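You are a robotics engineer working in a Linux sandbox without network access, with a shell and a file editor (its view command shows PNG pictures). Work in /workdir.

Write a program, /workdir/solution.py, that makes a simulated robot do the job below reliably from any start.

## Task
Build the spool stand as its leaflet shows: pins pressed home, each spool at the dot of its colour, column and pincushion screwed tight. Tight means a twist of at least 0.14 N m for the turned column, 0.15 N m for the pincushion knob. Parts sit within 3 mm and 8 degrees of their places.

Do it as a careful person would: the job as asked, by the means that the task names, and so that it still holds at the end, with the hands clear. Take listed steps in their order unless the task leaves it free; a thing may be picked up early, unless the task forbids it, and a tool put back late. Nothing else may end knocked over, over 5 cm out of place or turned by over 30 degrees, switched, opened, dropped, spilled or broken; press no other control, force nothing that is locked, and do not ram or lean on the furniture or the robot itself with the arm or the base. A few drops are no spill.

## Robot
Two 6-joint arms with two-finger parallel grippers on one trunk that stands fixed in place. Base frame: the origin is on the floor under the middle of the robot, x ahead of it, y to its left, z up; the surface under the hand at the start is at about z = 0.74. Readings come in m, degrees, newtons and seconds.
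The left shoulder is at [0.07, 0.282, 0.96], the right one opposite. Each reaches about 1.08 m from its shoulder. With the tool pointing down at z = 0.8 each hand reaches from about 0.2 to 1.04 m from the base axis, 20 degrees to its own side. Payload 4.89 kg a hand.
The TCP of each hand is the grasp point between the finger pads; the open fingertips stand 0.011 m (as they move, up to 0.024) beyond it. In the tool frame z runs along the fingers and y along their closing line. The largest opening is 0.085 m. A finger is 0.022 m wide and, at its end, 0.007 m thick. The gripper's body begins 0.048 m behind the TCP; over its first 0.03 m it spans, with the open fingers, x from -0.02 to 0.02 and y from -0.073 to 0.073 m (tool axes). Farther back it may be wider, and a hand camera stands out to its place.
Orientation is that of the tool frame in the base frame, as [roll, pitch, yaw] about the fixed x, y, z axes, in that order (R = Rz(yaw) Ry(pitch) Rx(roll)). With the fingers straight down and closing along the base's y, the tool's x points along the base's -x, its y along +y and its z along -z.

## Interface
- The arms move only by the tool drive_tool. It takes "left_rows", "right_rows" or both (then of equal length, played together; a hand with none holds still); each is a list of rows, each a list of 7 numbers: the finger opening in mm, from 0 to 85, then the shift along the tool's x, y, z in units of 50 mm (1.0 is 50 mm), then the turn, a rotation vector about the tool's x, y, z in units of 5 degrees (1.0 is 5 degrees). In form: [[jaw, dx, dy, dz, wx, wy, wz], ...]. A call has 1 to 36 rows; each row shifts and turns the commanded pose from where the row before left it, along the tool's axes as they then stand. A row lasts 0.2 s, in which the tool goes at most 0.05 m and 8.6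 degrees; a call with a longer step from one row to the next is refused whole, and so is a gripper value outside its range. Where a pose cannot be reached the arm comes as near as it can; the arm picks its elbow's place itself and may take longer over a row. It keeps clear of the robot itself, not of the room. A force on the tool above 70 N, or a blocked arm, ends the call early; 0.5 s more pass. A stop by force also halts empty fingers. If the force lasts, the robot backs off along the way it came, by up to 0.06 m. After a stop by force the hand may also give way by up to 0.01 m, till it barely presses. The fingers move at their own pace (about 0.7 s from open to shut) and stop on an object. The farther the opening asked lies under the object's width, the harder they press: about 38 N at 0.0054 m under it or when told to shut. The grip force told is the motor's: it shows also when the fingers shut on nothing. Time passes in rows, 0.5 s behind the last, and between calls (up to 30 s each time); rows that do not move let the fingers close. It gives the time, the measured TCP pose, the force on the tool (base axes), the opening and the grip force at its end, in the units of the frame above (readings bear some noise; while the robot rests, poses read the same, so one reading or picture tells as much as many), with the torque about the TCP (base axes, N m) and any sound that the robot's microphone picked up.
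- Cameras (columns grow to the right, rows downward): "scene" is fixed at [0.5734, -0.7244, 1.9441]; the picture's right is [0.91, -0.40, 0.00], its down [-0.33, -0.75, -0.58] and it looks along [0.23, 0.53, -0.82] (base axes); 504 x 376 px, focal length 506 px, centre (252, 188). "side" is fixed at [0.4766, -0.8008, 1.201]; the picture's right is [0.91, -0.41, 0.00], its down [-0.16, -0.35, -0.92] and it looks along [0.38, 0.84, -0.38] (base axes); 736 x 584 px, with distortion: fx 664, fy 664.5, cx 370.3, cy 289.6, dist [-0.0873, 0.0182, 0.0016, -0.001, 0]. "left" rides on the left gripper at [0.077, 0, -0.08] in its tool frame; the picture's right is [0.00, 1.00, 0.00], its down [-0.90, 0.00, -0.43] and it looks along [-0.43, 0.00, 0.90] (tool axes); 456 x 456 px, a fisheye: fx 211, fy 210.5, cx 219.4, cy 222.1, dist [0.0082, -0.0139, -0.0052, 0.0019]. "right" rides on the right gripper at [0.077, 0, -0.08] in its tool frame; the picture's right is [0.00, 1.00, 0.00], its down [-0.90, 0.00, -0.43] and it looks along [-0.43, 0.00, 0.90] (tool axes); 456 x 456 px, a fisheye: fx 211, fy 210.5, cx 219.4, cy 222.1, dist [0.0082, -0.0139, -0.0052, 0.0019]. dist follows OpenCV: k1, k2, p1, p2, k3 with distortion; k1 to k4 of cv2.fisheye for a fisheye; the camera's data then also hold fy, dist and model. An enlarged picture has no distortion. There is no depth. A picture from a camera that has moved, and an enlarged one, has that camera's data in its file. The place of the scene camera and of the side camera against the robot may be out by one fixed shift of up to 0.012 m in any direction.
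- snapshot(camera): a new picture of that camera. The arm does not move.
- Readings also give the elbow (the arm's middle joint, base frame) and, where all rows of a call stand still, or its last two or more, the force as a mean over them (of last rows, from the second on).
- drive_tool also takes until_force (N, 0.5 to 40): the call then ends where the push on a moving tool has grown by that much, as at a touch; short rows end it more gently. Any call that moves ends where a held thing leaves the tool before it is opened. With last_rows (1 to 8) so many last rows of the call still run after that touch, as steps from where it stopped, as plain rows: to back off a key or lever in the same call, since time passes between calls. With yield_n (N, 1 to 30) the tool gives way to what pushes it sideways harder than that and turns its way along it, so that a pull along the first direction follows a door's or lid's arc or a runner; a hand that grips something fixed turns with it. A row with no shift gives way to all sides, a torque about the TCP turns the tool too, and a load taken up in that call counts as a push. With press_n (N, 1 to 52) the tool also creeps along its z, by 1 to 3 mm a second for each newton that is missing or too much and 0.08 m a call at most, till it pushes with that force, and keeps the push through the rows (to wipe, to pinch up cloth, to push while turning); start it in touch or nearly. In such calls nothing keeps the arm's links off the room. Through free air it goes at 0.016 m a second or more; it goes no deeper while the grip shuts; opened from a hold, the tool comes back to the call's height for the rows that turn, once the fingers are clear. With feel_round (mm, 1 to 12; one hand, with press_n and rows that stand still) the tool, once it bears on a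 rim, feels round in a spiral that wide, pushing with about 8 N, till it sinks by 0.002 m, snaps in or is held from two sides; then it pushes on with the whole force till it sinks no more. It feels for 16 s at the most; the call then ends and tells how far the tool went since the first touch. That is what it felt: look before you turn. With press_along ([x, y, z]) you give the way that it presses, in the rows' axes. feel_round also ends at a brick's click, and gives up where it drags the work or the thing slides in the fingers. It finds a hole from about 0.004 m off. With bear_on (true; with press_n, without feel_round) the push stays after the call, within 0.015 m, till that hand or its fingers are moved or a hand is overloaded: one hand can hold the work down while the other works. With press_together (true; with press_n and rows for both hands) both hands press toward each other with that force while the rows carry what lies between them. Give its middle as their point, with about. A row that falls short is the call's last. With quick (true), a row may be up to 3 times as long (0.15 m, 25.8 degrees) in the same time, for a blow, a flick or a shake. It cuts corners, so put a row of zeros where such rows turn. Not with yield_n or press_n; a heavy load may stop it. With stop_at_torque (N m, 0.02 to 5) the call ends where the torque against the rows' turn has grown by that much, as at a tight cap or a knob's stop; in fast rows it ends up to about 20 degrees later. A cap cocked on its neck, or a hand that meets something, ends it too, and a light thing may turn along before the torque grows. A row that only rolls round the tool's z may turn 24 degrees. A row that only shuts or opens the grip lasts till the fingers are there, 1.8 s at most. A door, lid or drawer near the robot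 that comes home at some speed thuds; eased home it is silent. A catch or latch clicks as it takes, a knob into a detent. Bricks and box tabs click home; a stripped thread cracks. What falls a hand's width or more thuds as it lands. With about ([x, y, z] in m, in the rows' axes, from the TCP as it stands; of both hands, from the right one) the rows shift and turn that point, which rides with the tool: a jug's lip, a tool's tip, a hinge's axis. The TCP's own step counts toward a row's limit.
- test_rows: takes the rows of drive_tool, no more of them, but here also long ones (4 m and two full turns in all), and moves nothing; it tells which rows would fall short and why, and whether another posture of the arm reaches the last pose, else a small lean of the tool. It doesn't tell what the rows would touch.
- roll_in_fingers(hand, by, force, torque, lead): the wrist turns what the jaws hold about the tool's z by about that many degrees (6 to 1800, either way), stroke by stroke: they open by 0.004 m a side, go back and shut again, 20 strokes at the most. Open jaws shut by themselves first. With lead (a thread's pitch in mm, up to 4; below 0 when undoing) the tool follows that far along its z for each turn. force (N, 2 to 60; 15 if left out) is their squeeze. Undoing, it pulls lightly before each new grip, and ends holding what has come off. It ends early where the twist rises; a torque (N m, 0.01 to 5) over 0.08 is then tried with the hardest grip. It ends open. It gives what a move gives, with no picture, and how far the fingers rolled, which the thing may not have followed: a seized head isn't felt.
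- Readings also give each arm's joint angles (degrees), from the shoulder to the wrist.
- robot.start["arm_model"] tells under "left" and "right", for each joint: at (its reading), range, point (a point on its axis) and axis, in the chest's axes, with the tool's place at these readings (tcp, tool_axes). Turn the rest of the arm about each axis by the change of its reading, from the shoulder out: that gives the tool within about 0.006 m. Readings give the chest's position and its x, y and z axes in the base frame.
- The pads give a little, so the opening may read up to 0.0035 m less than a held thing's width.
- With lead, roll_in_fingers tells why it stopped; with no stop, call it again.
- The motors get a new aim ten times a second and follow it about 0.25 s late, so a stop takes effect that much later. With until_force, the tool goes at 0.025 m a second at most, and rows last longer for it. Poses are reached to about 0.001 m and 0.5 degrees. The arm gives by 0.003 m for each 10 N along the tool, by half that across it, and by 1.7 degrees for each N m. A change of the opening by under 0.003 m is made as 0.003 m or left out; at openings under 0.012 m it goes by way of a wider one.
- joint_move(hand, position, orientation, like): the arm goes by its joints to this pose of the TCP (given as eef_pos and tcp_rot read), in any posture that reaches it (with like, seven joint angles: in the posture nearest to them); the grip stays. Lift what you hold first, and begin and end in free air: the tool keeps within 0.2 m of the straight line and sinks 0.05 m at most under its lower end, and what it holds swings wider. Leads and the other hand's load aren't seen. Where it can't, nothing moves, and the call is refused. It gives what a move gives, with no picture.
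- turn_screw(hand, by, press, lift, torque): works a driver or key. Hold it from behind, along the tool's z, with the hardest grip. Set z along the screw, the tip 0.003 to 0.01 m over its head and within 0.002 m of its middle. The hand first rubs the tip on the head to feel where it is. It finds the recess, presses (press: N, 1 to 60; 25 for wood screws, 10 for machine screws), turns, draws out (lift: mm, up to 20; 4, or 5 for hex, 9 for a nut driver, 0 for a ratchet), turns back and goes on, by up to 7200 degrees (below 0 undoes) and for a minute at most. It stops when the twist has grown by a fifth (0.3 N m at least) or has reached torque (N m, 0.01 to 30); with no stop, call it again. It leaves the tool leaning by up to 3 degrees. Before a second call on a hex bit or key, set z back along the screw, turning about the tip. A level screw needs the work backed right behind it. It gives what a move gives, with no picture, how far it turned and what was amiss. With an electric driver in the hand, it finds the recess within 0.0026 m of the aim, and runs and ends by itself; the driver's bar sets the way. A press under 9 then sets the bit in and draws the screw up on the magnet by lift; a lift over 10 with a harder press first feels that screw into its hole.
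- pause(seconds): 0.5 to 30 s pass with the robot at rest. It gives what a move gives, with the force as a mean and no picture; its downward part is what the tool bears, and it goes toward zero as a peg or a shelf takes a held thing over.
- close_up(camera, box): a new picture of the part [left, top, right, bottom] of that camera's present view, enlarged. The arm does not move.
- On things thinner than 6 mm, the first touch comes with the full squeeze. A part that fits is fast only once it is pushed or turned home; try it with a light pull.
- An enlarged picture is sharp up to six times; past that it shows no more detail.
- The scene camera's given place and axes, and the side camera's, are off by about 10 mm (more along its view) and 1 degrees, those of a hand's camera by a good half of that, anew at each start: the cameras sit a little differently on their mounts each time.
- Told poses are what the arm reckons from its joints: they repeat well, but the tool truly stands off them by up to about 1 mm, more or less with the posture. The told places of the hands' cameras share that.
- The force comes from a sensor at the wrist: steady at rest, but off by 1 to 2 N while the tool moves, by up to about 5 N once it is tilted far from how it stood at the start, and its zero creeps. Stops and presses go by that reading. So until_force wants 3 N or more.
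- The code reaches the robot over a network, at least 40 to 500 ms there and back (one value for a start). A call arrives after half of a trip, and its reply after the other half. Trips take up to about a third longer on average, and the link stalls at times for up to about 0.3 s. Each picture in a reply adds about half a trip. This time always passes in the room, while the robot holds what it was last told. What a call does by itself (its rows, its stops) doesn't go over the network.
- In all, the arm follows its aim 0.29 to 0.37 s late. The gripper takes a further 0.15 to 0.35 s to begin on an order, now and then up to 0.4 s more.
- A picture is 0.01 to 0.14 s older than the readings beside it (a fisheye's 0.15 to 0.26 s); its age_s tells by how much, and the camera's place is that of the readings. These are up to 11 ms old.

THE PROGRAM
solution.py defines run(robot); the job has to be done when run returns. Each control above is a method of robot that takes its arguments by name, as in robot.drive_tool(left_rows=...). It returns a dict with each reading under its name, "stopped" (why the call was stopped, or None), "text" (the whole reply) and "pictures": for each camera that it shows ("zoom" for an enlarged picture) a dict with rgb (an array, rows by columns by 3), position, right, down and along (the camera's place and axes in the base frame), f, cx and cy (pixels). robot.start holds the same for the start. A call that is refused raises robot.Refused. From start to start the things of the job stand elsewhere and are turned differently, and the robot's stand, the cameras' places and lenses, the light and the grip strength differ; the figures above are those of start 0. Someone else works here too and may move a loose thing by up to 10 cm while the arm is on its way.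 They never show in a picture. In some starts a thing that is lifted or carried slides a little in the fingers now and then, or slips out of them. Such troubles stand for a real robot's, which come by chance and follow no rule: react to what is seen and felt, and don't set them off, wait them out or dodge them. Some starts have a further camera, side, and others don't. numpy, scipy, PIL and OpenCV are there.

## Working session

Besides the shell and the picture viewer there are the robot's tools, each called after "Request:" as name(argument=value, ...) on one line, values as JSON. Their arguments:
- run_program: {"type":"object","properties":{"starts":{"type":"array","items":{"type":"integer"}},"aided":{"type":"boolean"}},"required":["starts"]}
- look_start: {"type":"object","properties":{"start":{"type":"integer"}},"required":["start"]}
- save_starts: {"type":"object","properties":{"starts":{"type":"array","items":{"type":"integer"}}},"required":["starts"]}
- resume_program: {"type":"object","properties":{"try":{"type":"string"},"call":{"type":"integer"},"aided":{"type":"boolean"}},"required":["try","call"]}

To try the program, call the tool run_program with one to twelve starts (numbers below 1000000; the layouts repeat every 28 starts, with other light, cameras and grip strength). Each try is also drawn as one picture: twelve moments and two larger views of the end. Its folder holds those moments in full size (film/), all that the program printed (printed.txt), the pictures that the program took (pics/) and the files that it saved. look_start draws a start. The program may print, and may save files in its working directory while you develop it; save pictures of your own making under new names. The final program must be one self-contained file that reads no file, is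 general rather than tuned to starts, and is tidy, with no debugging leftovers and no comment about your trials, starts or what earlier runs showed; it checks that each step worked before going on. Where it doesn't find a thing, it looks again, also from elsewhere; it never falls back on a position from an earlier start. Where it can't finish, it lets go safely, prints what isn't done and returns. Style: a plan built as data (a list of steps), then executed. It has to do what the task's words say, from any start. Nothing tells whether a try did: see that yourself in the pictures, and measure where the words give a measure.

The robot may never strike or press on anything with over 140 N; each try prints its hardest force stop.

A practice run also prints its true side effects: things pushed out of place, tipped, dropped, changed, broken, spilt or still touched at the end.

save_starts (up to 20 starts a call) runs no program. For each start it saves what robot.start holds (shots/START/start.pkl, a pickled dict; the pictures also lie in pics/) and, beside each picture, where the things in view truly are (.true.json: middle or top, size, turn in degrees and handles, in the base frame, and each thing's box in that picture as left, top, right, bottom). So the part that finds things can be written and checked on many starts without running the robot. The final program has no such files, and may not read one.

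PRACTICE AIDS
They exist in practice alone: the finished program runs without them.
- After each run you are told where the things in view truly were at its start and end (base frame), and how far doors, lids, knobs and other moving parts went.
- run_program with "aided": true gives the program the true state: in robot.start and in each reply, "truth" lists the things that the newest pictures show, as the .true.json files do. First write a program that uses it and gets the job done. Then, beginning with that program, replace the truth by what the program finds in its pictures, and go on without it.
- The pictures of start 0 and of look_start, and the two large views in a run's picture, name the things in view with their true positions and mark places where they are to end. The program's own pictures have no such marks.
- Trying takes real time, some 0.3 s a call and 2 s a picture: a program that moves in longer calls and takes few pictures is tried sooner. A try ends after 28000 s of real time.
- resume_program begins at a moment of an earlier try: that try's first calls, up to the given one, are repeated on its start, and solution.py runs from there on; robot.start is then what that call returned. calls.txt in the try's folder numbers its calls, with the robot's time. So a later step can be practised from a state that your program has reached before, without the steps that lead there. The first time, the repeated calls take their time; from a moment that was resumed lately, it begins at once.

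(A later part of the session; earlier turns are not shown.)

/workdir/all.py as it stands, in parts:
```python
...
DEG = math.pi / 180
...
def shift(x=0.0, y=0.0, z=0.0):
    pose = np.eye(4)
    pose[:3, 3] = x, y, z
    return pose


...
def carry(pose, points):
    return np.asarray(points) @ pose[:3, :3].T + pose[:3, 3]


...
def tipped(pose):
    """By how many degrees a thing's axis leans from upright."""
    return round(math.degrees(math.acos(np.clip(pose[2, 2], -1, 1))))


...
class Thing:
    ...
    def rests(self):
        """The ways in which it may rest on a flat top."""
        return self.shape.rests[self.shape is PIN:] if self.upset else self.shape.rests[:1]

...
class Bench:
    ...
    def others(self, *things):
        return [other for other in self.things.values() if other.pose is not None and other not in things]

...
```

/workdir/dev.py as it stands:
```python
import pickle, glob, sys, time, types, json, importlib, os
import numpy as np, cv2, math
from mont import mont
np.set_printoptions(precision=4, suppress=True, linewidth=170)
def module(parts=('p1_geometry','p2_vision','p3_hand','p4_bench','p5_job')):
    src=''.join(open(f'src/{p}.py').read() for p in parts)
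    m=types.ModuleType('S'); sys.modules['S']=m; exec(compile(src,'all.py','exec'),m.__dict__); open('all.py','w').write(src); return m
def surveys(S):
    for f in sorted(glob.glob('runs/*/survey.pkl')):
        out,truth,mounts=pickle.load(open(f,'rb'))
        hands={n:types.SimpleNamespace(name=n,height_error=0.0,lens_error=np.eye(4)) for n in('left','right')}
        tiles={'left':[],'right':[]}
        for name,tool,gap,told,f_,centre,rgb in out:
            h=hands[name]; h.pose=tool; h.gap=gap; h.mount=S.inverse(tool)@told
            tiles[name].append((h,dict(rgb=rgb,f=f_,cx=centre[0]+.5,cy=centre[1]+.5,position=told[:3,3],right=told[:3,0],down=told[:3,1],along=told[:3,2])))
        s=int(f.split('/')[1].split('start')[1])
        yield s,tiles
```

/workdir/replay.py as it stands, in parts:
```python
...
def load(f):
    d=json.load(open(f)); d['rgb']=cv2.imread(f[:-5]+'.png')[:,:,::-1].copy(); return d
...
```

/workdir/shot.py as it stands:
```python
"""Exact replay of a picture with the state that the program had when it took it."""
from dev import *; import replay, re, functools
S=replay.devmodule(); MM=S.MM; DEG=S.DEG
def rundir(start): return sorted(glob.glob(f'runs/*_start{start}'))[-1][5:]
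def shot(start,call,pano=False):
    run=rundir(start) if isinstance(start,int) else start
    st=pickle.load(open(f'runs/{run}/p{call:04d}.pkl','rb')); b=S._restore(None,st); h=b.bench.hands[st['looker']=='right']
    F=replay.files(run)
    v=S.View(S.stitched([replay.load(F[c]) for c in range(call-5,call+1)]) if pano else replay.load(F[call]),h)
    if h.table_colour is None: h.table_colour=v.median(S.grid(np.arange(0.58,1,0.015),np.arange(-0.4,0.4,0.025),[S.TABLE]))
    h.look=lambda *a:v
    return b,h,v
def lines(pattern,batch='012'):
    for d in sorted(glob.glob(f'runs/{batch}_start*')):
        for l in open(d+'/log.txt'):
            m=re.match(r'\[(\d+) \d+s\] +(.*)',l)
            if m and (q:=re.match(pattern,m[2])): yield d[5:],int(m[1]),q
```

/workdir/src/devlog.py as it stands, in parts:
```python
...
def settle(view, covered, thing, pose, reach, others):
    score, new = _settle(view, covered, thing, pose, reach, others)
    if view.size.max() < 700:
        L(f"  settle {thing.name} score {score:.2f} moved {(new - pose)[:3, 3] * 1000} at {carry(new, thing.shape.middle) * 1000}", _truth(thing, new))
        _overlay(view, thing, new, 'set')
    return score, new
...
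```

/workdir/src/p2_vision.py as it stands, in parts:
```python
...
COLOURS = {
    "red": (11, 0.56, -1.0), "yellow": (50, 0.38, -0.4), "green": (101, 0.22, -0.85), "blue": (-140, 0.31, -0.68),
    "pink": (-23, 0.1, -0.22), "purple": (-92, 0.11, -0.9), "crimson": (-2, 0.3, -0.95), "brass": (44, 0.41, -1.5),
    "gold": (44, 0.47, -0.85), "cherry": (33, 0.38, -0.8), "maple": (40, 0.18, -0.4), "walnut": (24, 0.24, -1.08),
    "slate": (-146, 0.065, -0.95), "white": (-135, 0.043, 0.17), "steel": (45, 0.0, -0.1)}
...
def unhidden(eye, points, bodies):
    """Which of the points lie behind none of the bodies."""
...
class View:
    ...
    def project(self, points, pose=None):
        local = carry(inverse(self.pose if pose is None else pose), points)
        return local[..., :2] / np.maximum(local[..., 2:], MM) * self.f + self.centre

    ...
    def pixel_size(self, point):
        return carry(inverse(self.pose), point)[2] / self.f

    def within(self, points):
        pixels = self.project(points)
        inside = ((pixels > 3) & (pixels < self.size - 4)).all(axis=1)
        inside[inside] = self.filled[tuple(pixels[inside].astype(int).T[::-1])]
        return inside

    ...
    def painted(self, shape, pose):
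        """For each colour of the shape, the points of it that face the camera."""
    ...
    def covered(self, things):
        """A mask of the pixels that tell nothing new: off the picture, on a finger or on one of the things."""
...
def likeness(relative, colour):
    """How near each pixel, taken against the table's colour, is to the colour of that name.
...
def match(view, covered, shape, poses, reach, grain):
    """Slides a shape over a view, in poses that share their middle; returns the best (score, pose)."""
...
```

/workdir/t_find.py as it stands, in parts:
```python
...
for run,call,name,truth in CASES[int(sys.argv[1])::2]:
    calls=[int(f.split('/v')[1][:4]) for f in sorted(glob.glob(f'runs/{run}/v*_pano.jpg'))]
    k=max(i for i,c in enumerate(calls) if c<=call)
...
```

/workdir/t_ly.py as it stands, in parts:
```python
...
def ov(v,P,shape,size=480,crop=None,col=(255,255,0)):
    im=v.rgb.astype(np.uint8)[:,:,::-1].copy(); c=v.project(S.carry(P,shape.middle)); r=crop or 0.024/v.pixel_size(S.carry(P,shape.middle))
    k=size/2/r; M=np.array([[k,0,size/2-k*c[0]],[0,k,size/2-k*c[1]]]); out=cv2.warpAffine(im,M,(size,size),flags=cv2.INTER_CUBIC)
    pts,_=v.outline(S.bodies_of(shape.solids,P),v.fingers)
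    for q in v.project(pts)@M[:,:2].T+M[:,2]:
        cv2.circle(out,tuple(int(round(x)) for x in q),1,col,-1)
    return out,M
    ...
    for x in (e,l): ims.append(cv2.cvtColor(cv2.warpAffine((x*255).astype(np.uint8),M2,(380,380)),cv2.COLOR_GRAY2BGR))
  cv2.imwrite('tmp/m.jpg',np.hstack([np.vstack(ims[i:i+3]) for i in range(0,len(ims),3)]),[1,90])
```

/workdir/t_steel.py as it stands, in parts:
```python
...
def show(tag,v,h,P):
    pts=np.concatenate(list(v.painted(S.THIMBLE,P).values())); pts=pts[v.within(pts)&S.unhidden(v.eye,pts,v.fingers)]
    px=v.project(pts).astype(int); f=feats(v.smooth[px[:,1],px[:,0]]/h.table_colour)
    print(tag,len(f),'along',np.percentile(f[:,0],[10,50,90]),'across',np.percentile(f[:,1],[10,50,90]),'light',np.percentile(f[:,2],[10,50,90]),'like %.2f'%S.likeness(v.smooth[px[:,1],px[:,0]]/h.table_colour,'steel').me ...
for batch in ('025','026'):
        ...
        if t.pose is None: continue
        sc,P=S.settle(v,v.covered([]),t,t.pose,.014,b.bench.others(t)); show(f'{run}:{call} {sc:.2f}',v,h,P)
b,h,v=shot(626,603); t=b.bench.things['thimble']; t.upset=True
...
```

```bash
cd /workdir; W=150 ./lg 028_start626 580 1500 | grep "CYCLE\|TROUBLE\|take \|recognise \(thimble\|bobbin\)\|release\|INJECT\|EXCEP" | head -110
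```

```text
[603 1536s] recognise thimble 1.00 [628.1 134.4 749.6] tipped 90 
[603 1536s] take thimble left slant -30 for stand [610. 90. 740.]
[611 1561s] TROUBLE the thimble slipped out of the fingers
[632 1619s] recognise thimble 1.00 [645. 128.2 751.3] tipped 180 
[632 1619s] take thimble left slant 135 for stand [620.2 175.5 749.7]
[643 1651s] release thimble at [620.2 175.5 749.7]
[645 1655s] take thimble right slant -30 for stand [610. 150. 740.]
[658 1696s] release thimble at [610. 150. 740.]
[660 1699s] take thimble right slant 0 for rest [791.3 -9.6 886.8]
[672 1728s] release thimble at [791.7 -10.4 886.8]
[675 1731s] CYCLE thimble 0.85 -0.3 0.12
[675 1731s] take thimble right slant 0 for stand [ 850. -300. 740.]
[682 1745s] INJECTED DROP thimble
[685 1749s] TROUBLE the thimble slipped out of the fingers
[707 1811s] recognise thimble 1.00 [914.7 -98.1 750.1] tipped 90 
[707 1811s] take thimble right slant -30 for stand [ 610. -120. 740.]
[718 1842s] release thimble at [ 610. -120. 740.]
[720 1846s] take thimble right slant 0 for rest [791.5 -6. 886.8]
[732 1876s] release thimble at [792. -9.8 886.7]
[735 1879s] CYCLE thimble 0.7 -0.3 0.3
[735 1879s] take thimble right slant 0 for stand [ 700. -300. 740.]
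[742 1893s] INJECTED DROP thimble
[745 1900s] TROUBLE the thimble slipped out of the fingers
[766 1958s] recognise thimble 1.00 [ 802.5 -109.3 750. ] tipped 90 
[766 1958s] take thimble right slant 90 for stand [ 619.8 -114.7 749.7]
[777 1992s] release thimble at [ 619.8 -114.7 749.7]
[779 1996s] take thimble left slant -30 for stand [ 610. -150. 740.]
[792 2034s] release thimble at [ 610. -150. 740.]
[794 2038s] take thimble left slant 0 for rest [792.2 -5.7 886.9]
[806 2067s] release thimble at [792.4 -9.4 886.8]
[809 2071s] CYCLE bobbin 1 0.8 -0.3 0.25
[809 2071s] take bobbin 1 right slant -15 for stand [ 800. -300. 740.]
[816 2097s] INJECTED DROP bobbin 1
[819 2102s] TROUBLE the bobbin 1 slipped out of the fingers
[841 2139s] recognise bobbin 1 1.00 [ 796.3 -292.9 745.9] tipped 0 
[841 2139s] take bobbin 1 right slant -15 for rest [726.1 25.2 886.8]
[854 2173s] release bobbin 1 at [726. 24.6 886.5]
[859 2179s] CYCLE thimble 0.9 -0.2 0.45
[859 2179s] take thimble right slant 0 for stand [ 900. -200. 740.]
[866 2194s] INJECTED DROP thimble
[869 2200s] TROUBLE the thimble slipped out of the fingers
[890 2258s] recognise thimble 1.00 [ 719.3 -107.9 751.3] tipped 0 
[890 2258s] take thimble right slant -15 for stand [ 610. -120. 740.]
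[901 2291s] release thimble at [ 610. -120. 740.]
[903 2295s] take thimble right slant 0 for rest [792.3 -5. 886.8]
[916 2326s] release thimble at [793. -8.5 886.7]
[922 2334s] CYCLE bobbin 2 0.75 -0.3 0.4
[922 2334s] take bobbin 2 right slant -15 for stand [ 750. -300. 740.]
[928 2349s] INJECTED DROP bobbin 2
[931 2354s] TROUBLE the bobbin 2 slipped out of the fingers
[952 2387s] recognise bobbin 2 0.00 
[970 2415s] recognise bobbin 2 0.00 
[988 2449s] recognise bobbin 2 0.00 
[1006 2477s] recognise bobbin 2 0.00 
[1006 2477s] take bobbin 2 right slant -15 for rest [730.3 -49.1 886.9]
[1012 2493s] TROUBLE the fingers missed the bobbin 2
[1031 2523s] recognise bobbin 2 0.00 
[1049 2552s] recognise bobbin 2 0.00 
[1067 2585s] recognise bobbin 2 0.00 
[1085 2611s] recognise bobbin 2 0.00 
[1085 2611s] take bobbin 2 right slant -15 for rest [730.3 -48.1 886.8]
[1092 2628s] TROUBLE the fingers missed the bobbin 2
[1111 2657s] recognise bobbin 2 0.00 
[1129 2686s] recognise bobbin 2 0.00 
[1147 2719s] recognise bobbin 2 0.00 
[1165 2745s] recognise bobbin 2 0.00 
[1165 2745s] take bobbin 2 right slant -15 for rest [730.6 -49.3 887. ]
[1171 2761s] TROUBLE the fingers missed the bobbin 2
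[1190 2792s] recognise bobbin 2 0.00 
[1208 2821s] recognise bobbin 2 0.00 
[1226 2854s] recognise bobbin 2 0.00 
[1244 2880s] recognise bobbin 2 0.00 
[1244 2880s] take bobbin 2 right slant -15 for rest [730. -48.9 886.9]
[1250 2895s] TROUBLE the fingers missed the bobbin 2
[1269 2924s] recognise bobbin 2 0.00 
[1287 2953s] recognise bobbin 2 0.00 
[1305 2985s] recognise bobbin 2 0.00 
[1323 3012s] recognise bobbin 2 0.00 
[1323 3012s] take bobbin 2 right slant -15 for rest [729.2 -48.5 886.9]
[1330 3028s] TROUBLE the fingers missed the bobbin 2
[1349 3059s] recognise bobbin 2 0.00 
[1367 3088s] recognise bobbin 2 0.00 
[1385 3121s] recognise bobbin 2 0.00 
[1403 3148s] recognise bobbin 2 0.00 
[1403 3148s] take bobbin 2 right slant -15 for rest [729.4 -48.4 886.7]
[1409 3165s] TROUBLE the fingers missed the bobbin 2
[1428 3195s] recognise bobbin 2 0.00 
[1446 3224s] recognise bobbin 2 0.00 
[1464 3257s] recognise bobbin 2 0.00 
[1482 3283s] recognise bobbin 2 0.00 
[1482 3283s] take bobbin 2 right slant -15 for rest [729.4 -49.2 886.8]
[1488 3299s] TROUBLE the fingers missed the bobbin 2
```

```bash
cd /workdir; ls runs/028_start626/v09[3-9]*pano* runs/028_start626/v100*pano*; W=150 ./lg 028_start626 931 1006 | grep "settle\|recognise"; cat > t_bob.py <<'E'
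from t_ly import *
run='028_start626'
panos=[c for c in sorted(int(f.split('/v')[-1][:4]) for f in glob.glob(f'runs/{run}/v*_pano.jpg')) if 931<c<1010]
ims=[]; B=S.BOBBIN
for c in panos:
    b,h,v=shot(run,c,True)
    P=S.shift(.7615,-.1515,S.TABLE)@B.rests[1][0]
    m=S.carry(P,B.middle)
    if not v.within(m[None])[0]: continue
    cov=v.covered(b.bench.others()); q=v.project(m).astype(int)
    r=[S.match(v,cov,B,[S.shift(.7615,-.1515,S.TABLE)@p for p in B.rests[1]],.02,g*B.grain) for g in (1.3,)]
    sc,P=r[0]; out,M=ov(v,P,B,300,crop=.025/v.pixel_size(m)); cv2.putText(out,f'{c} {sc:.2f} cov{cov[q[1],q[0]]}',(5,18),0,.6,(0,0,255),2); ims.append(out)
    print(c,h.name,sc,v.pixel_size(m)*1000,S.carry(P,B.middle),{k:len(x) for k,x in v.painted(B,P).items()})
    l=S.likeness(v.rgb/h.table_colour,'purple'); ims.append(cv2.cvtColor(cv2.warpAffine((l*255).astype(np.uint8),M,(300,300)),cv2.COLOR_GRAY2BGR))
cv2.imwrite('tmp/m.jpg',np.hstack([np.vstack(ims[i:i+2]) for i in range(0,len(ims),2)]),[1,90])
E
OMP_NUM_THREADS=1 python t_bob.py
```

```text
runs/028_start626/v0941_pano.jpg
runs/028_start626/v0950_pano.jpg
runs/028_start626/v0960_pano.jpg
runs/028_start626/v0968_pano.jpg
runs/028_start626/v0978_pano.jpg
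runs/028_start626/v0986_pano.jpg
runs/028_start626/v0996_pano.jpg
runs/028_start626/v1004_pano.jpg
[950 2376s] recognise leaflet 1.00 [1119.7 -275.4 778.5] tipped 0 
[950 2376s] recognise base 1.00 [749.2 -10.4 752.6] tipped 0 
[950 2376s] recognise rack 1.00 [757.2 251.4 752.6] tipped 0 
[952 2387s] recognise bobbin 2 0.00 
[970 2415s] recognise bobbin 2 0.00 
[988 2449s] recognise bobbin 2 0.00 
[1006 2477s] recognise bobbin 2 0.00 
941 left 0.4488385021686554 0.7350284742779608 [ 0.7633 -0.1518  0.75  ] {'purple': 29}
950 right 0.3178010880947113 0.7322062958879688 [ 0.7615 -0.1522  0.75  ] {'purple': 33}
960 left 0.15518459677696228 0.528913187050969 [ 0.7415 -0.1625  0.75  ] {'purple': 29}
968 right 0.32275694608688354 0.5290910948212929 [ 0.7622 -0.1514  0.75  ] {'purple': 33}
986 right 0.35328787565231323 0.4251835380483131 [ 0.7625 -0.1527  0.75  ] {'purple': 35}
996 left 0.47299277782440186 0.6411767444842625 [ 0.7631 -0.1508  0.75  ] {'purple': 31}
1004 right 0.36184993386268616 0.6344221293363563 [ 0.7615 -0.1502  0.75  ] {'purple': 33}
```

View /workdir/tmp/m.jpg

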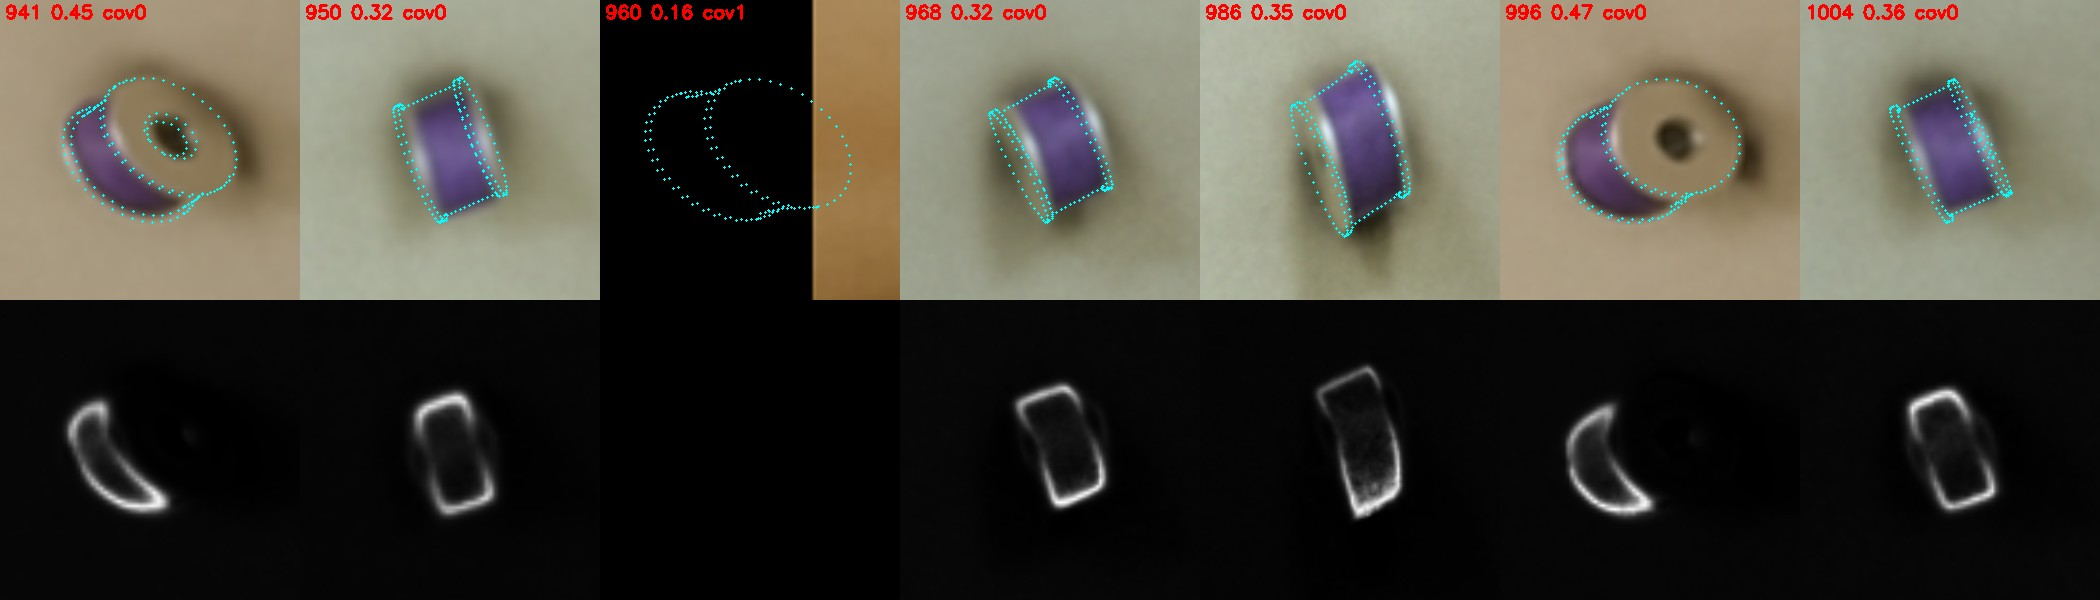

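```bash
cd /workdir; cat > t_pur.py <<'E'
from shot import *
np.set_printoptions(precision=2,suppress=True)
def show(tag,v,h,shape,P,colour):
    pts=v.painted(shape,P).get(colour)
    if pts is None: return
    pts=pts[v.within(pts)&S.unhidden(v.eye,pts,v.fingers)]
    if len(pts)<5: return
    px=v.project(pts).astype(int); rel=v.smooth[px[:,1],px[:,0]]/h.table_colour
    total=rel.sum(-1); ph=np.array([0,120,240])*DEG-S.COLOURS[colour][0]*DEG
    f=np.column_stack([rel@np.cos(ph)/total, rel@np.sin(ph)/total, np.log(total/3)])
    print(tag,colour,S.tipped(P),'along',np.percentile(f[:,0],[15,50,85]),'across',np.percentile(f[:,1],[15,50,85]),'light',np.percentile(f[:,2],[15,50,85]),'like %.2f'%S.likeness(rel,colour).mean())
B=S.BOBBIN
for c in (941,950,968,986,996,1004):
    b,h,v=shot('028_start626',c,True)
    sc,P=S.match(v,v.covered([]),B,[S.shift(.7615,-.1515,S.TABLE)@p for p in B.rests[1]],.02,1.3*B.grain); show(c,v,h,B,P,'purple')
seen=set()
for run,call,q in lines(r'settle (bobbin 1) score (\S+)','02[56]'):
    if run in seen or len(seen)>13: continue
    seen.add(run); b,h,v=shot(run,call); t=b.bench.things[q[1]]
    if t.pose is None: continue
    sc,P=S.settle(v,v.covered([]),t,t.pose,.014,b.bench.others(t)); show(f'{run}:{call} {sc:.2f}',v,h,B,P,'purple')
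for bt in ('01[3-9]','02[0-7]'):
  for run,call,q in lines(r'take (\w+ spool|knob|bobbin .) (left|right) slant',bt):
    fs=sorted(c for c in (int(f.split('/v')[-1][:4]) for f in glob.glob(f"runs/{run}/v*_set_{q[1].replace(' ','')}.jpg")) if call<c<call+5)
    try: st=pickle.load(open(f'runs/{run}/p{fs[0]:04d}.pkl','rb'))
    except Exception: continue
    seat=st['things'][q[1]][1]
    if seat is None or S.tipped(seat)<30: continue
    try: b,h,v=shot(run,fs[0])
    except Exception: continue
    t=b.bench.things[q[1]]; sc,P=S.settle(v,v.covered([]),t,t.pose,.014,b.bench.others(t))
    show(f'{run}:{fs[0]} {sc:.2f}',v,h,t.shape,P,dict(knob='crimson',bobbin='purple').get(q[1].split()[0],q[1].split()[0]))
print(S.COLOURS)
E
OMP_NUM_THREADS=1 python t_pur.py
```

```text
941 purple 90 along [0.06 0.13 0.18] across [-0.03 -0.02  0.01] light [-0.68 -0.44 -0.3 ] like 0.35
950 purple 90 along [0.02 0.14 0.19] across [-0.04 -0.03  0.01] light [-0.6  -0.43 -0.25] like 0.21
968 purple 90 along [0.04 0.17 0.2 ] across [-0.04 -0.03 -0.  ] light [-0.83 -0.5  -0.28] like 0.25
986 purple 90 along [0.04 0.16 0.19] across [-0.04 -0.02  0.  ] light [-0.95 -0.34 -0.14] like 0.24
996 purple 90 along [0.04 0.11 0.18] across [-0.03 -0.01  0.02] light [-0.77 -0.41 -0.28] like 0.35
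1004 purple 90 along [0.04 0.16 0.2 ] across [-0.04 -0.03  0.  ] light [-0.72 -0.55 -0.31] like 0.27
025_start610:674 0.61 purple 0 along [0.08 0.13 0.16] across [-0.01 -0.01  0.01] light [-0.98 -0.83 -0.72] like 0.68
025_start611:498 0.60 purple 0 along [0.03 0.08 0.09] across [0.   0.   0.01] light [-0.58 -0.51 -0.31] like 0.53
025_start612:455 0.54 purple 0 along [0.12 0.17 0.19] across [-0.04 -0.04 -0.02] light [-0.87 -0.8  -0.74] like 0.35
025_start613:469 0.61 purple 0 along [0.06 0.16 0.19] across [-0.02 -0.02  0.01] light [-1.06 -0.95 -0.82] like 0.46
025_start614:557 0.64 purple 0 along [0.05 0.13 0.16] across [-0.02 -0.01  0.01] light [-1.09 -0.81 -0.64] like 0.59
025_start615:606 0.52 purple 0 along [0.11 0.16 0.19] across [-0.04 -0.03 -0.01] light [-0.97 -0.9  -0.83] like 0.41
025_start616:464 0.60 purple 0 along [0.1  0.15 0.17] across [-0.03 -0.02 -0.01] light [-0.81 -0.76 -0.68] like 0.50
025_start617:450 0.57 purple 0 along [0.09 0.16 0.19] across [-0.02 -0.01  0.01] light [-0.93 -0.8  -0.57] like 0.50
025_start618:488 0.52 purple 0 along [0.11 0.16 0.18] across [-0.04 -0.03 -0.02] light [-0.83 -0.76 -0.67] like 0.41
025_start619:461 0.51 purple 0 along [0.06 0.17 0.2 ] across [-0.04 -0.03  0.  ] light [-0.92 -0.76 -0.64] like 0.32
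025_start621:447 0.54 purple 0 along [0.07 0.16 0.19] across [-0.03 -0.02  0.01] light [-0.92 -0.76 -0.62] like 0.39
026_start622:551 0.57 purple 0 along [0.04 0.11 0.13] across [-0.02 -0.02 -0.  ] light [-0.56 -0.5  -0.22] like 0.48
026_start623:499 0.58 purple 0 along [0.04 0.15 0.18] across [-0.02 -0.01  0.02] light [-1.33 -1.05 -0.66] like 0.42
013_start401:420 0.55 pink 90 along [0.1  0.12 0.15] across [-0.03 -0.02  0.03] light [-0.81 -0.3  -0.06] like 0.42
013_start402:297 0.44 red 90 along [0.54 0.63 0.69] across [-0.02 -0.    0.02] light [-1.34 -1.24 -1.  ] like 0.79
013_start402:359 0.53 green 90 along [0.18 0.25 0.31] across [-0.02  0.02  0.03] light [-1.52 -0.89 -0.55] like 0.46
013_start403:439 0.64 pink 90 along [0.11 0.13 0.16] across [-0.    0.01  0.05] light [-0.67 -0.32 -0.16] like 0.57
013_start406:339 0.56 pink 90 along [0.08 0.12 0.15] across [-0.02  0.01  0.07] light [-0.78 -0.35 -0.1 ] like 0.42
013_start407:311 0.65 red 90 along [0.47 0.63 0.71] across [-0.02 -0.01 -0.01] light [-1.35 -1.21 -1.07] like 0.71
013_start411:330 0.53 red 90 along [0.48 0.71 0.76] across [-0.02  0.    0.02] light [-1.51 -1.36 -1.19] like 0.52
013_start411:439 0.57 green 90 along [0.17 0.25 0.3 ] across [-0.    0.02  0.03] light [-1.24 -0.98 -0.72] like 0.58
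015_start401:486 0.46 crimson 180 along [0.08 0.12 0.22] across [0.05 0.07 0.12] light [-0.66 -0.59 -0.49] like 0.05
015_start401:507 0.46 crimson 180 along [0.09 0.13 0.23] across [0.05 0.07 0.13] light [-0.67 -0.58 -0.49] like 0.05
015_start401:521 0.41 crimson 90 along [0.02 0.1  0.39] across [-0.03  0.02  0.09] light [-1.35 -0.87 -0.53] like 0.16
015_start401:542 0.43 crimson 90 along [0.04 0.3  0.33] across [0.06 0.19 0.22] light [-1.49 -1.3  -0.9 ] like 0.01
015_start401:563 0.39 crimson 90 along [0.03 0.27 0.32] across [0.03 0.16 0.21] light [-1.4  -1.18 -0.56] like 0.01
015_start401:584 0.38 crimson 90 along [0.05 0.3  0.33] across [0.07 0.19 0.22] light [-1.46 -1.27 -0.87] like 0.01
015_start401:605 0.41 crimson 90 along [0.03 0.29 0.32] across [0.02 0.17 0.2 ] light [-1.36 -1.18 -0.51] like 0.01
015_start401:626 0.42 crimson 90 along [0.05 0.3  0.33] across [0.07 0.19 0.22] light [-1.41 -1.25 -0.88] like 0.01
016_start401:486 0.64 crimson 154 along [0.11 0.17 0.27] across [0.01 0.02 0.07] light [-1.58 -1.34 -1.09] like 0.25
016_start401:499 0.56 crimson 90 along [0.04 0.25 0.43] across [-0.04 -0.02  0.03] light [-1.31 -1.13 -0.76] like 0.28
017_start509:388 0.48 blue 90 along [0.29 0.33 0.4 ] across [-0.02 -0.01 -0.  ] light [-1.19 -1.06 -0.87] like 0.61
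017_start525:408 0.64 red 90 along [0.52 0.64 0.7 ] across [-0.03  0.01  0.02] light [-1.6  -1.28 -0.95] like 0.67
017_start528:477 0.73 pink 90 along [0.09 0.13 0.14] across [-0.02 -0.    0.02] light [-0.44 -0.2  -0.07] like 0.68
019_start607:330 0.65 red 90 along [0.34 0.59 0.68] across [-0.01 -0.    0.01] light [-1.29 -1.17 -0.97] like 0.70Traceback (most recent call last):
  File "/workdir/t_pur.py", line 23, in <module>
    for run,call,q in lines(r'take (\w+ spool|knob|bobbin .) (left|right) slant',bt):
                      ~~~~~^^^^^^^^^^^^^^^^^^^^^^^^^^^^^^^^^^^^^^^^^^^^^^^^^^^^^^^^^
  File "/workdir/shot.py", line 15, in lines
    for l in open(d+'/log.txt'):
             ~~~~^^^^^^^^^^^^^^
FileNotFoundError: [Errno 2] No such file or directory: 'runs/020_start605/log.txt'
```

```bash
cd /workdir; grep -n "purple" -r src/*.py; sed -n 1,140p src/p2_vision.py
```

```text
src/p1_geometry.py:417:BOBBIN = reel("purple", 10.3, 9.55, 0.9, 11.5, 3.05, None, (0, 90))
src/p2_vision.py:8:    "pink": (-23, 0.1, -0.22), "purple": (-92, 0.11, -0.9), "crimson": (-2, 0.3, -0.95), "brass": (44, 0.41, -1.5),


# ---------------------------------------------------------------- pictures

# Each colour against the table's: its hue (degrees), its saturation and the logarithm of its brightness.
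COLOURS = {
    "red": (11, 0.56, -1.0), "yellow": (50, 0.38, -0.4), "green": (101, 0.22, -0.85), "blue": (-140, 0.31, -0.68),
    "pink": (-23, 0.1, -0.22), "purple": (-92, 0.11, -0.9), "crimson": (-2, 0.3, -0.95), "brass": (44, 0.41, -1.5),
    "gold": (44, 0.47, -0.85), "cherry": (33, 0.38, -0.8), "maple": (40, 0.18, -0.4), "walnut": (24, 0.24, -1.08),
    "slate": (-146, 0.065, -0.95), "white": (-135, 0.043, 0.17), "steel": (45, 0.0, -0.1)}
DIRECTIONS = 8
BLIND = np.float32(0.3)
RAY_SHARES = np.linspace(0.02, 1, 40) ** 1.6


def camera_pose(picture):
    axes = np.column_stack([picture["right"], picture["down"], picture["along"]])
    return frame(Rotation.from_matrix(axes).as_matrix(), picture["position"])


def stitched(tiles, f=800.0):
    """One picture out of enlarged pictures that were taken from the same place."""
    windows = np.array([(np.array([[0, 0], tile["rgb"].shape[1::-1]]) - [tile["cx"], tile["cy"]]) / tile["f"]
                        for tile in tiles])
    centre = -windows[:, 0].min(axis=0) * f
    size = tuple(int(value) for value in windows[:, 1].max(axis=0) * f + centre)
    total = 0
    for tile, window in zip(tiles, windows):
        ramps = [np.minimum(np.arange(n), np.arange(n)[::-1]) for n in tile["rgb"].shape[:2]]
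        weight = np.outer(*ramps)[..., None].astype(np.float32)
        scale = f / tile["f"]
        warp = np.column_stack([np.eye(2) * scale, window[0] * f + centre + (scale - 1) / 2])
        total = total + cv2.warpAffine(np.dstack([tile["rgb"] * weight, weight]), warp, size)
    rgb = (total[..., :3] / np.maximum(total[..., 3:], 0.01)).round().astype(np.uint8)
    return dict(tiles[0], rgb=rgb, blank=total[..., 3] == 0, f=f, cx=centre[0], cy=centre[1])


def bodies_of(solids, pose):
    return [(solid, pose @ solid.place) for solid in solids]


def bulk_of(things):
    return [body for thing in things for body in bodies_of(thing.shape.bulk, thing.pose)]


def unhidden(eye, points, bodies):
    """Which of the points lie behind none of the bodies."""
    rays = unit(eye - points)
    seen = np.ones(len(points), bool)
    for solid, pose in bodies:
        offsets = carry(pose, solid.middle) - points
        along = (offsets * rays).sum(axis=1)
        half = np.sqrt(np.maximum(solid.radius ** 2 - (offsets ** 2).sum(axis=1) + along ** 2, 0))
        near = seen & (half > 0) & (along + half > 0)
        if near.any():
            first = np.maximum(along - half, 0)[near, None]
            steps = first + ((along + half)[near, None] - first) * RAY_SHARES
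            samples = points[near, None] + rays[near, None] * steps[..., None]
            seen[near] = ~solid.holds(carry(inverse(pose), samples)).any(axis=1)
    return seen


class View:
    """An enlarged picture of a hand camera, with the fingers as they stood in it."""

    def __init__(self, picture, hand):
        self.hand, self.rgb, self.f = hand, picture["rgb"].astype(np.float32), picture["f"]
        self.centre = np.array([picture["cx"], picture["cy"]]) - 0.5
        self.size = np.array(self.rgb.shape[1::-1])
        self.told = raised(hand.pose, -hand.height_error) @ hand.mount
        self.fingers = [(Block(low / MM - 1, high / MM + 1), hand.pose) for low, high in gripper_boxes(hand.gap)[:9]]
        self.filled = cv2.dilate(np.float32(picture.get("blank", np.zeros(self.size[::-1]))), np.ones((9, 9))) == 0
        self.smooth = cv2.GaussianBlur(self.rgb, (0, 0), 1.0)

    @property
    def pose(self):
        return raised(self.told, self.hand.height_error) @ self.hand.lens_error

    @property
    def eye(self):
        return self.pose[:3, 3]

    def project(self, points, pose=None):
        local = carry(inverse(self.pose if pose is None else pose), points)
        return local[..., :2] / np.maximum(local[..., 2:], MM) * self.f + self.centre

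    def on_level(self, pixel, height):
        """Where the ray through a pixel comes to this height."""
        pose = self.pose
        ray = pose[:3, :3] @ np.append((pixel - self.centre) / self.f, 1)
        return pose[:3, 3] + ray * (height - pose[2, 3]) / ray[2]

    def pixel_size(self, point):
        return carry(inverse(self.pose), point)[2] / self.f

    def within(self, points):
        pixels = self.project(points)
        inside = ((pixels > 3) & (pixels < self.size - 4)).all(axis=1)
        inside[inside] = self.filled[tuple(pixels[inside].astype(int).T[::-1])]
        return inside

    def median(self, points):
        """The middling colour at these points."""
        return np.median(self.smooth[tuple(self.project(points[self.within(points)]).astype(int).T[::-1])], axis=0)

    def outline(self, bodies, screens=()):
        """Points on the bodies' edges that neither they nor the screens hide, with their normals in the picture."""
        edges = [(pose, *solid.edges(carry(inverse(pose), self.eye))) for solid, pose in bodies]
        points = np.concatenate([carry(pose, points) for pose, points, _ in edges])
        tangents = np.concatenate([tangents @ pose[:3, :3].T for pose, _, tangents in edges])
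        seen = unhidden(self.eye, points, [*bodies, *screens])
        points, tangents = points[seen], tangents[seen]
        along = unit(self.project(points + 0.1 * MM * tangents) - self.project(points))
        return points, along[:, ::-1] * [-1, 1]

    def painted(self, shape, pose):
        """For each colour of the shape, the points of it that face the camera."""
        patches = {}
        for colour, (points, normals) in shape.paint.items():
            points = carry(pose, points)
            points = points[((normals @ pose[:3, :3].T) * unit(self.eye - points)).sum(axis=1) > 0.17]
            points = points[::len(points) // 60 + 1]
            points = points[unhidden(self.eye, points, bodies_of(shape.solids, pose))]
            if len(points) > 3:
                patches[colour] = points
        return patches

    def nearest_edges(self, pixels, normals, reach):
        """How far along each normal the nearest clear edge lies, and its contrast to a pixel."""
        steps = np.arange(-reach, reach + 0.01, 0.25)
        profiles = 0
        for aside in (-2, 0, 2):
            places = (pixels + aside * normals[:, ::-1] * [1, -1])[:, None] + normals[:, None] * steps[:, None]
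            profiles = profiles + cv2.remap(self.smooth, places.astype(np.float32), None, cv2.INTER_CUBIC) / 3
        slopes = cv2.GaussianBlur(np.linalg.norm(np.gradient(profiles, 0.25, axis=1), axis=2), (7, 1), 1.5)
        peaks = np.zeros_like(slopes)
        peaks[:, 1:-1] = slopes[:, 1:-1] * ((slopes[:, 1:-1] >= slopes[:, 2:]) & (slopes[:, 1:-1] > slopes[:, :-2]))
        best = np.argmax(np.sqrt(peaks) * np.exp(-0.5 * (steps / (0.6 * reach)) ** 2), axis=1)
        return steps[best], peaks[np.arange(len(best)), best]
```

```bash
cd /workdir; cat t_bob.py; echo ------; cat t_pur.py; echo ------; cat t_reg.py; cat build.sh
```

```text
from t_ly import *
run='028_start626'
panos=[c for c in sorted(int(f.split('/v')[-1][:4]) for f in glob.glob(f'runs/{run}/v*_pano.jpg')) if 931<c<1010]
ims=[]; B=S.BOBBIN
for c in panos:
    b,h,v=shot(run,c,True)
    P=S.shift(.7615,-.1515,S.TABLE)@B.rests[1][0]
    m=S.carry(P,B.middle)
    if not v.within(m[None])[0]: continue
    cov=v.covered(b.bench.others()); q=v.project(m).astype(int)
    r=[S.match(v,cov,B,[S.shift(.7615,-.1515,S.TABLE)@p for p in B.rests[1]],.02,g*B.grain) for g in (1.3,)]
    sc,P=r[0]; out,M=ov(v,P,B,300,crop=.025/v.pixel_size(m)); cv2.putText(out,f'{c} {sc:.2f} cov{cov[q[1],q[0]]}',(5,18),0,.6,(0,0,255),2); ims.append(out)
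    print(c,h.name,sc,v.pixel_size(m)*1000,S.carry(P,B.middle),{k:len(x) for k,x in v.painted(B,P).items()})
    l=S.likeness(v.rgb/h.table_colour,'purple'); ims.append(cv2.cvtColor(cv2.warpAffine((l*255).astype(np.uint8),M,(300,300)),cv2.COLOR_GRAY2BGR))
cv2.imwrite('tmp/m.jpg',np.hstack([np.vstack(ims[i:i+2]) for i in range(0,len(ims),2)]),[1,90])
------
from shot import *
np.set_printoptions(precision=2,suppress=True)
def show(tag,v,h,shape,P,colour):
    pts=v.painted(shape,P).get(colour)
    if pts is None: return
    pts=pts[v.within(pts)&S.unhidden(v.eye,pts,v.fingers)]
    if len(pts)<5: return
    px=v.project(pts).astype(int); rel=v.smooth[px[:,1],px[:,0]]/h.table_colour
    total=rel.sum(-1); ph=np.array([0,120,240])*DEG-S.COLOURS[colour][0]*DEG
    f=np.column_stack([rel@np.cos(ph)/total, rel@np.sin(ph)/total, np.log(total/3)])
    print(tag,colour,S.tipped(P),'along',np.percentile(f[:,0],[15,50,85]),'across',np.percentile(f[:,1],[15,50,85]),'light',np.percentile(f[:,2],[15,50,85]),'like %.2f'%S.likeness(rel,colour).mean())
B=S.BOBBIN
for c in (941,950,968,986,996,1004):
    b,h,v=shot('028_start626',c,True)
    sc,P=S.match(v,v.covered([]),B,[S.shift(.7615,-.1515,S.TABLE)@p for p in B.rests[1]],.02,1.3*B.grain); show(c,v,h,B,P,'purple')
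seen=set()
for run,call,q in lines(r'settle (bobbin 1) score (\S+)','02[56]'):
    if run in seen or len(seen)>13: continue
    seen.add(run); b,h,v=shot(run,call); t=b.bench.things[q[1]]
    if t.pose is None: continue
    sc,P=S.settle(v,v.covered([]),t,t.pose,.014,b.bench.others(t)); show(f'{run}:{call} {sc:.2f}',v,h,B,P,'purple')
for bt in ('01[3-9]','02[0-7]'):
  for run,call,q in lines(r'take (\w+ spool|knob|bobbin .) (left|right) slant',bt):
    fs=sorted(c for c in (int(f.split('/v')[-1][:4]) for f in glob.glob(f"runs/{run}/v*_set_{q[1].replace(' ','')}.jpg")) if call<c<call+5)
    try: st=pickle.load(open(f'runs/{run}/p{fs[0]:04d}.pkl','rb'))
    except Exception: continue
    seat=st['things'][q[1]][1]
    if seat is None or S.tipped(seat)<30: continue
    try: b,h,v=shot(run,fs[0])
    except Exception: continue
    t=b.bench.things[q[1]]; sc,P=S.settle(v,v.covered([]),t,t.pose,.014,b.bench.others(t))
    show(f'{run}:{fs[0]} {sc:.2f}',v,h,t.shape,P,dict(knob='crimson',bobbin='purple').get(q[1].split()[0],q[1].split()[0]))
print(S.COLOURS)
------
from shot import *
import os
out={}
for batch in ('025','026'):
  for d in sorted(glob.glob(f'runs/{batch}_start*')):
    run=d[5:]; txt=open(d+'/log.txt').read()
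    # close sights of small things
    name=None
    for l in txt.split('\n'):
        m=re.match(r'\[(\d+) \d+s\] +(.*)',l)
        if not m: continue
        if q:=re.match(r'take (.*?) (left|right) slant',m[2]): name=q[1]
        elif m[2].startswith(('TROUBLE','fit','release')): name=None
        elif name and (q:=re.match(r'settle (.*?) score (\S+)',m[2])) and q[1]==name:
            call=int(m[1]); b,h,v=shot(run,call); t=b.bench.things[name]
            if name.startswith(('thimble','bobbin')) or S.tipped(t.pose)>20 and name!='column':
                sc,p=S.settle(v,v.covered([]),t,t.pose,.014,b.bench.others(t)); out['sight',run,call,name]=(sc,S.carry(p,t.shape.middle),S.tipped(p))
            name=None
    # first survey
    call=int(re.search(r'\[(\d+) \d+s\] +recognise thimble',txt)[1])
    panos=sorted(int(f.split('/v')[-1][:4]) for f in glob.glob(d+'/v*_pano.jpg')); k=panos.index(call)
    views=[shot(run,c,True)[2] for c in panos[k-1:k+1]]
    later=min(c for c in (int(f[-8:-4]) for f in glob.glob(d+'/s*.pkl')) if c>=call)
    b=S._restore(None,pickle.load(open(f'{d}/s{later:04d}.pkl','rb'))); T=b.bench.things
    for n in ('bobbin 1','bobbin 2','thimble'): T[n].seat=None
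    for n in ('bobbin 1','bobbin 2','thimble'):
        t0=time.time(); f=sorted(b.bench.findings(views,T[n],False),key=lambda e:-e[0])
        if not f: out['pano',run,call,n]=(0,np.zeros(3),0,0); continue
        sc,p=f[0]; second=max([s for s,q in f if S.distance(p,q)>.02],default=0); T[n].put(p)
        out['pano',run,call,n]=(sc,S.carry(p,T[n].shape.middle),second,time.time()-t0)
pickle.dump(out,open(f'tmp/reg_{os.environ["SRC"]}.pkl','wb'))
#!/bin/bash
# build.sh [final] | build.sh resume RUN CALL [last step] | build.sh drop N
cd /workdir
cat src/p1_geometry.py src/p2_vision.py src/p3_hand.py src/p4_bench.py src/p5_job.py > solution.py
[ "$1" = final ] || cat src/devlog.py >> solution.py
[ "$1" = resume ] && echo "_RESUME = ($3, '$(base64 -w0 runs/$2/s$(printf %04d $3).pkl)', ${4:-99})" >> solution.py
[ "$1" = drop ] && echo "_INJECT = $2" >> solution.py
python -m py_compile solution.py && wc -l solution.py
```

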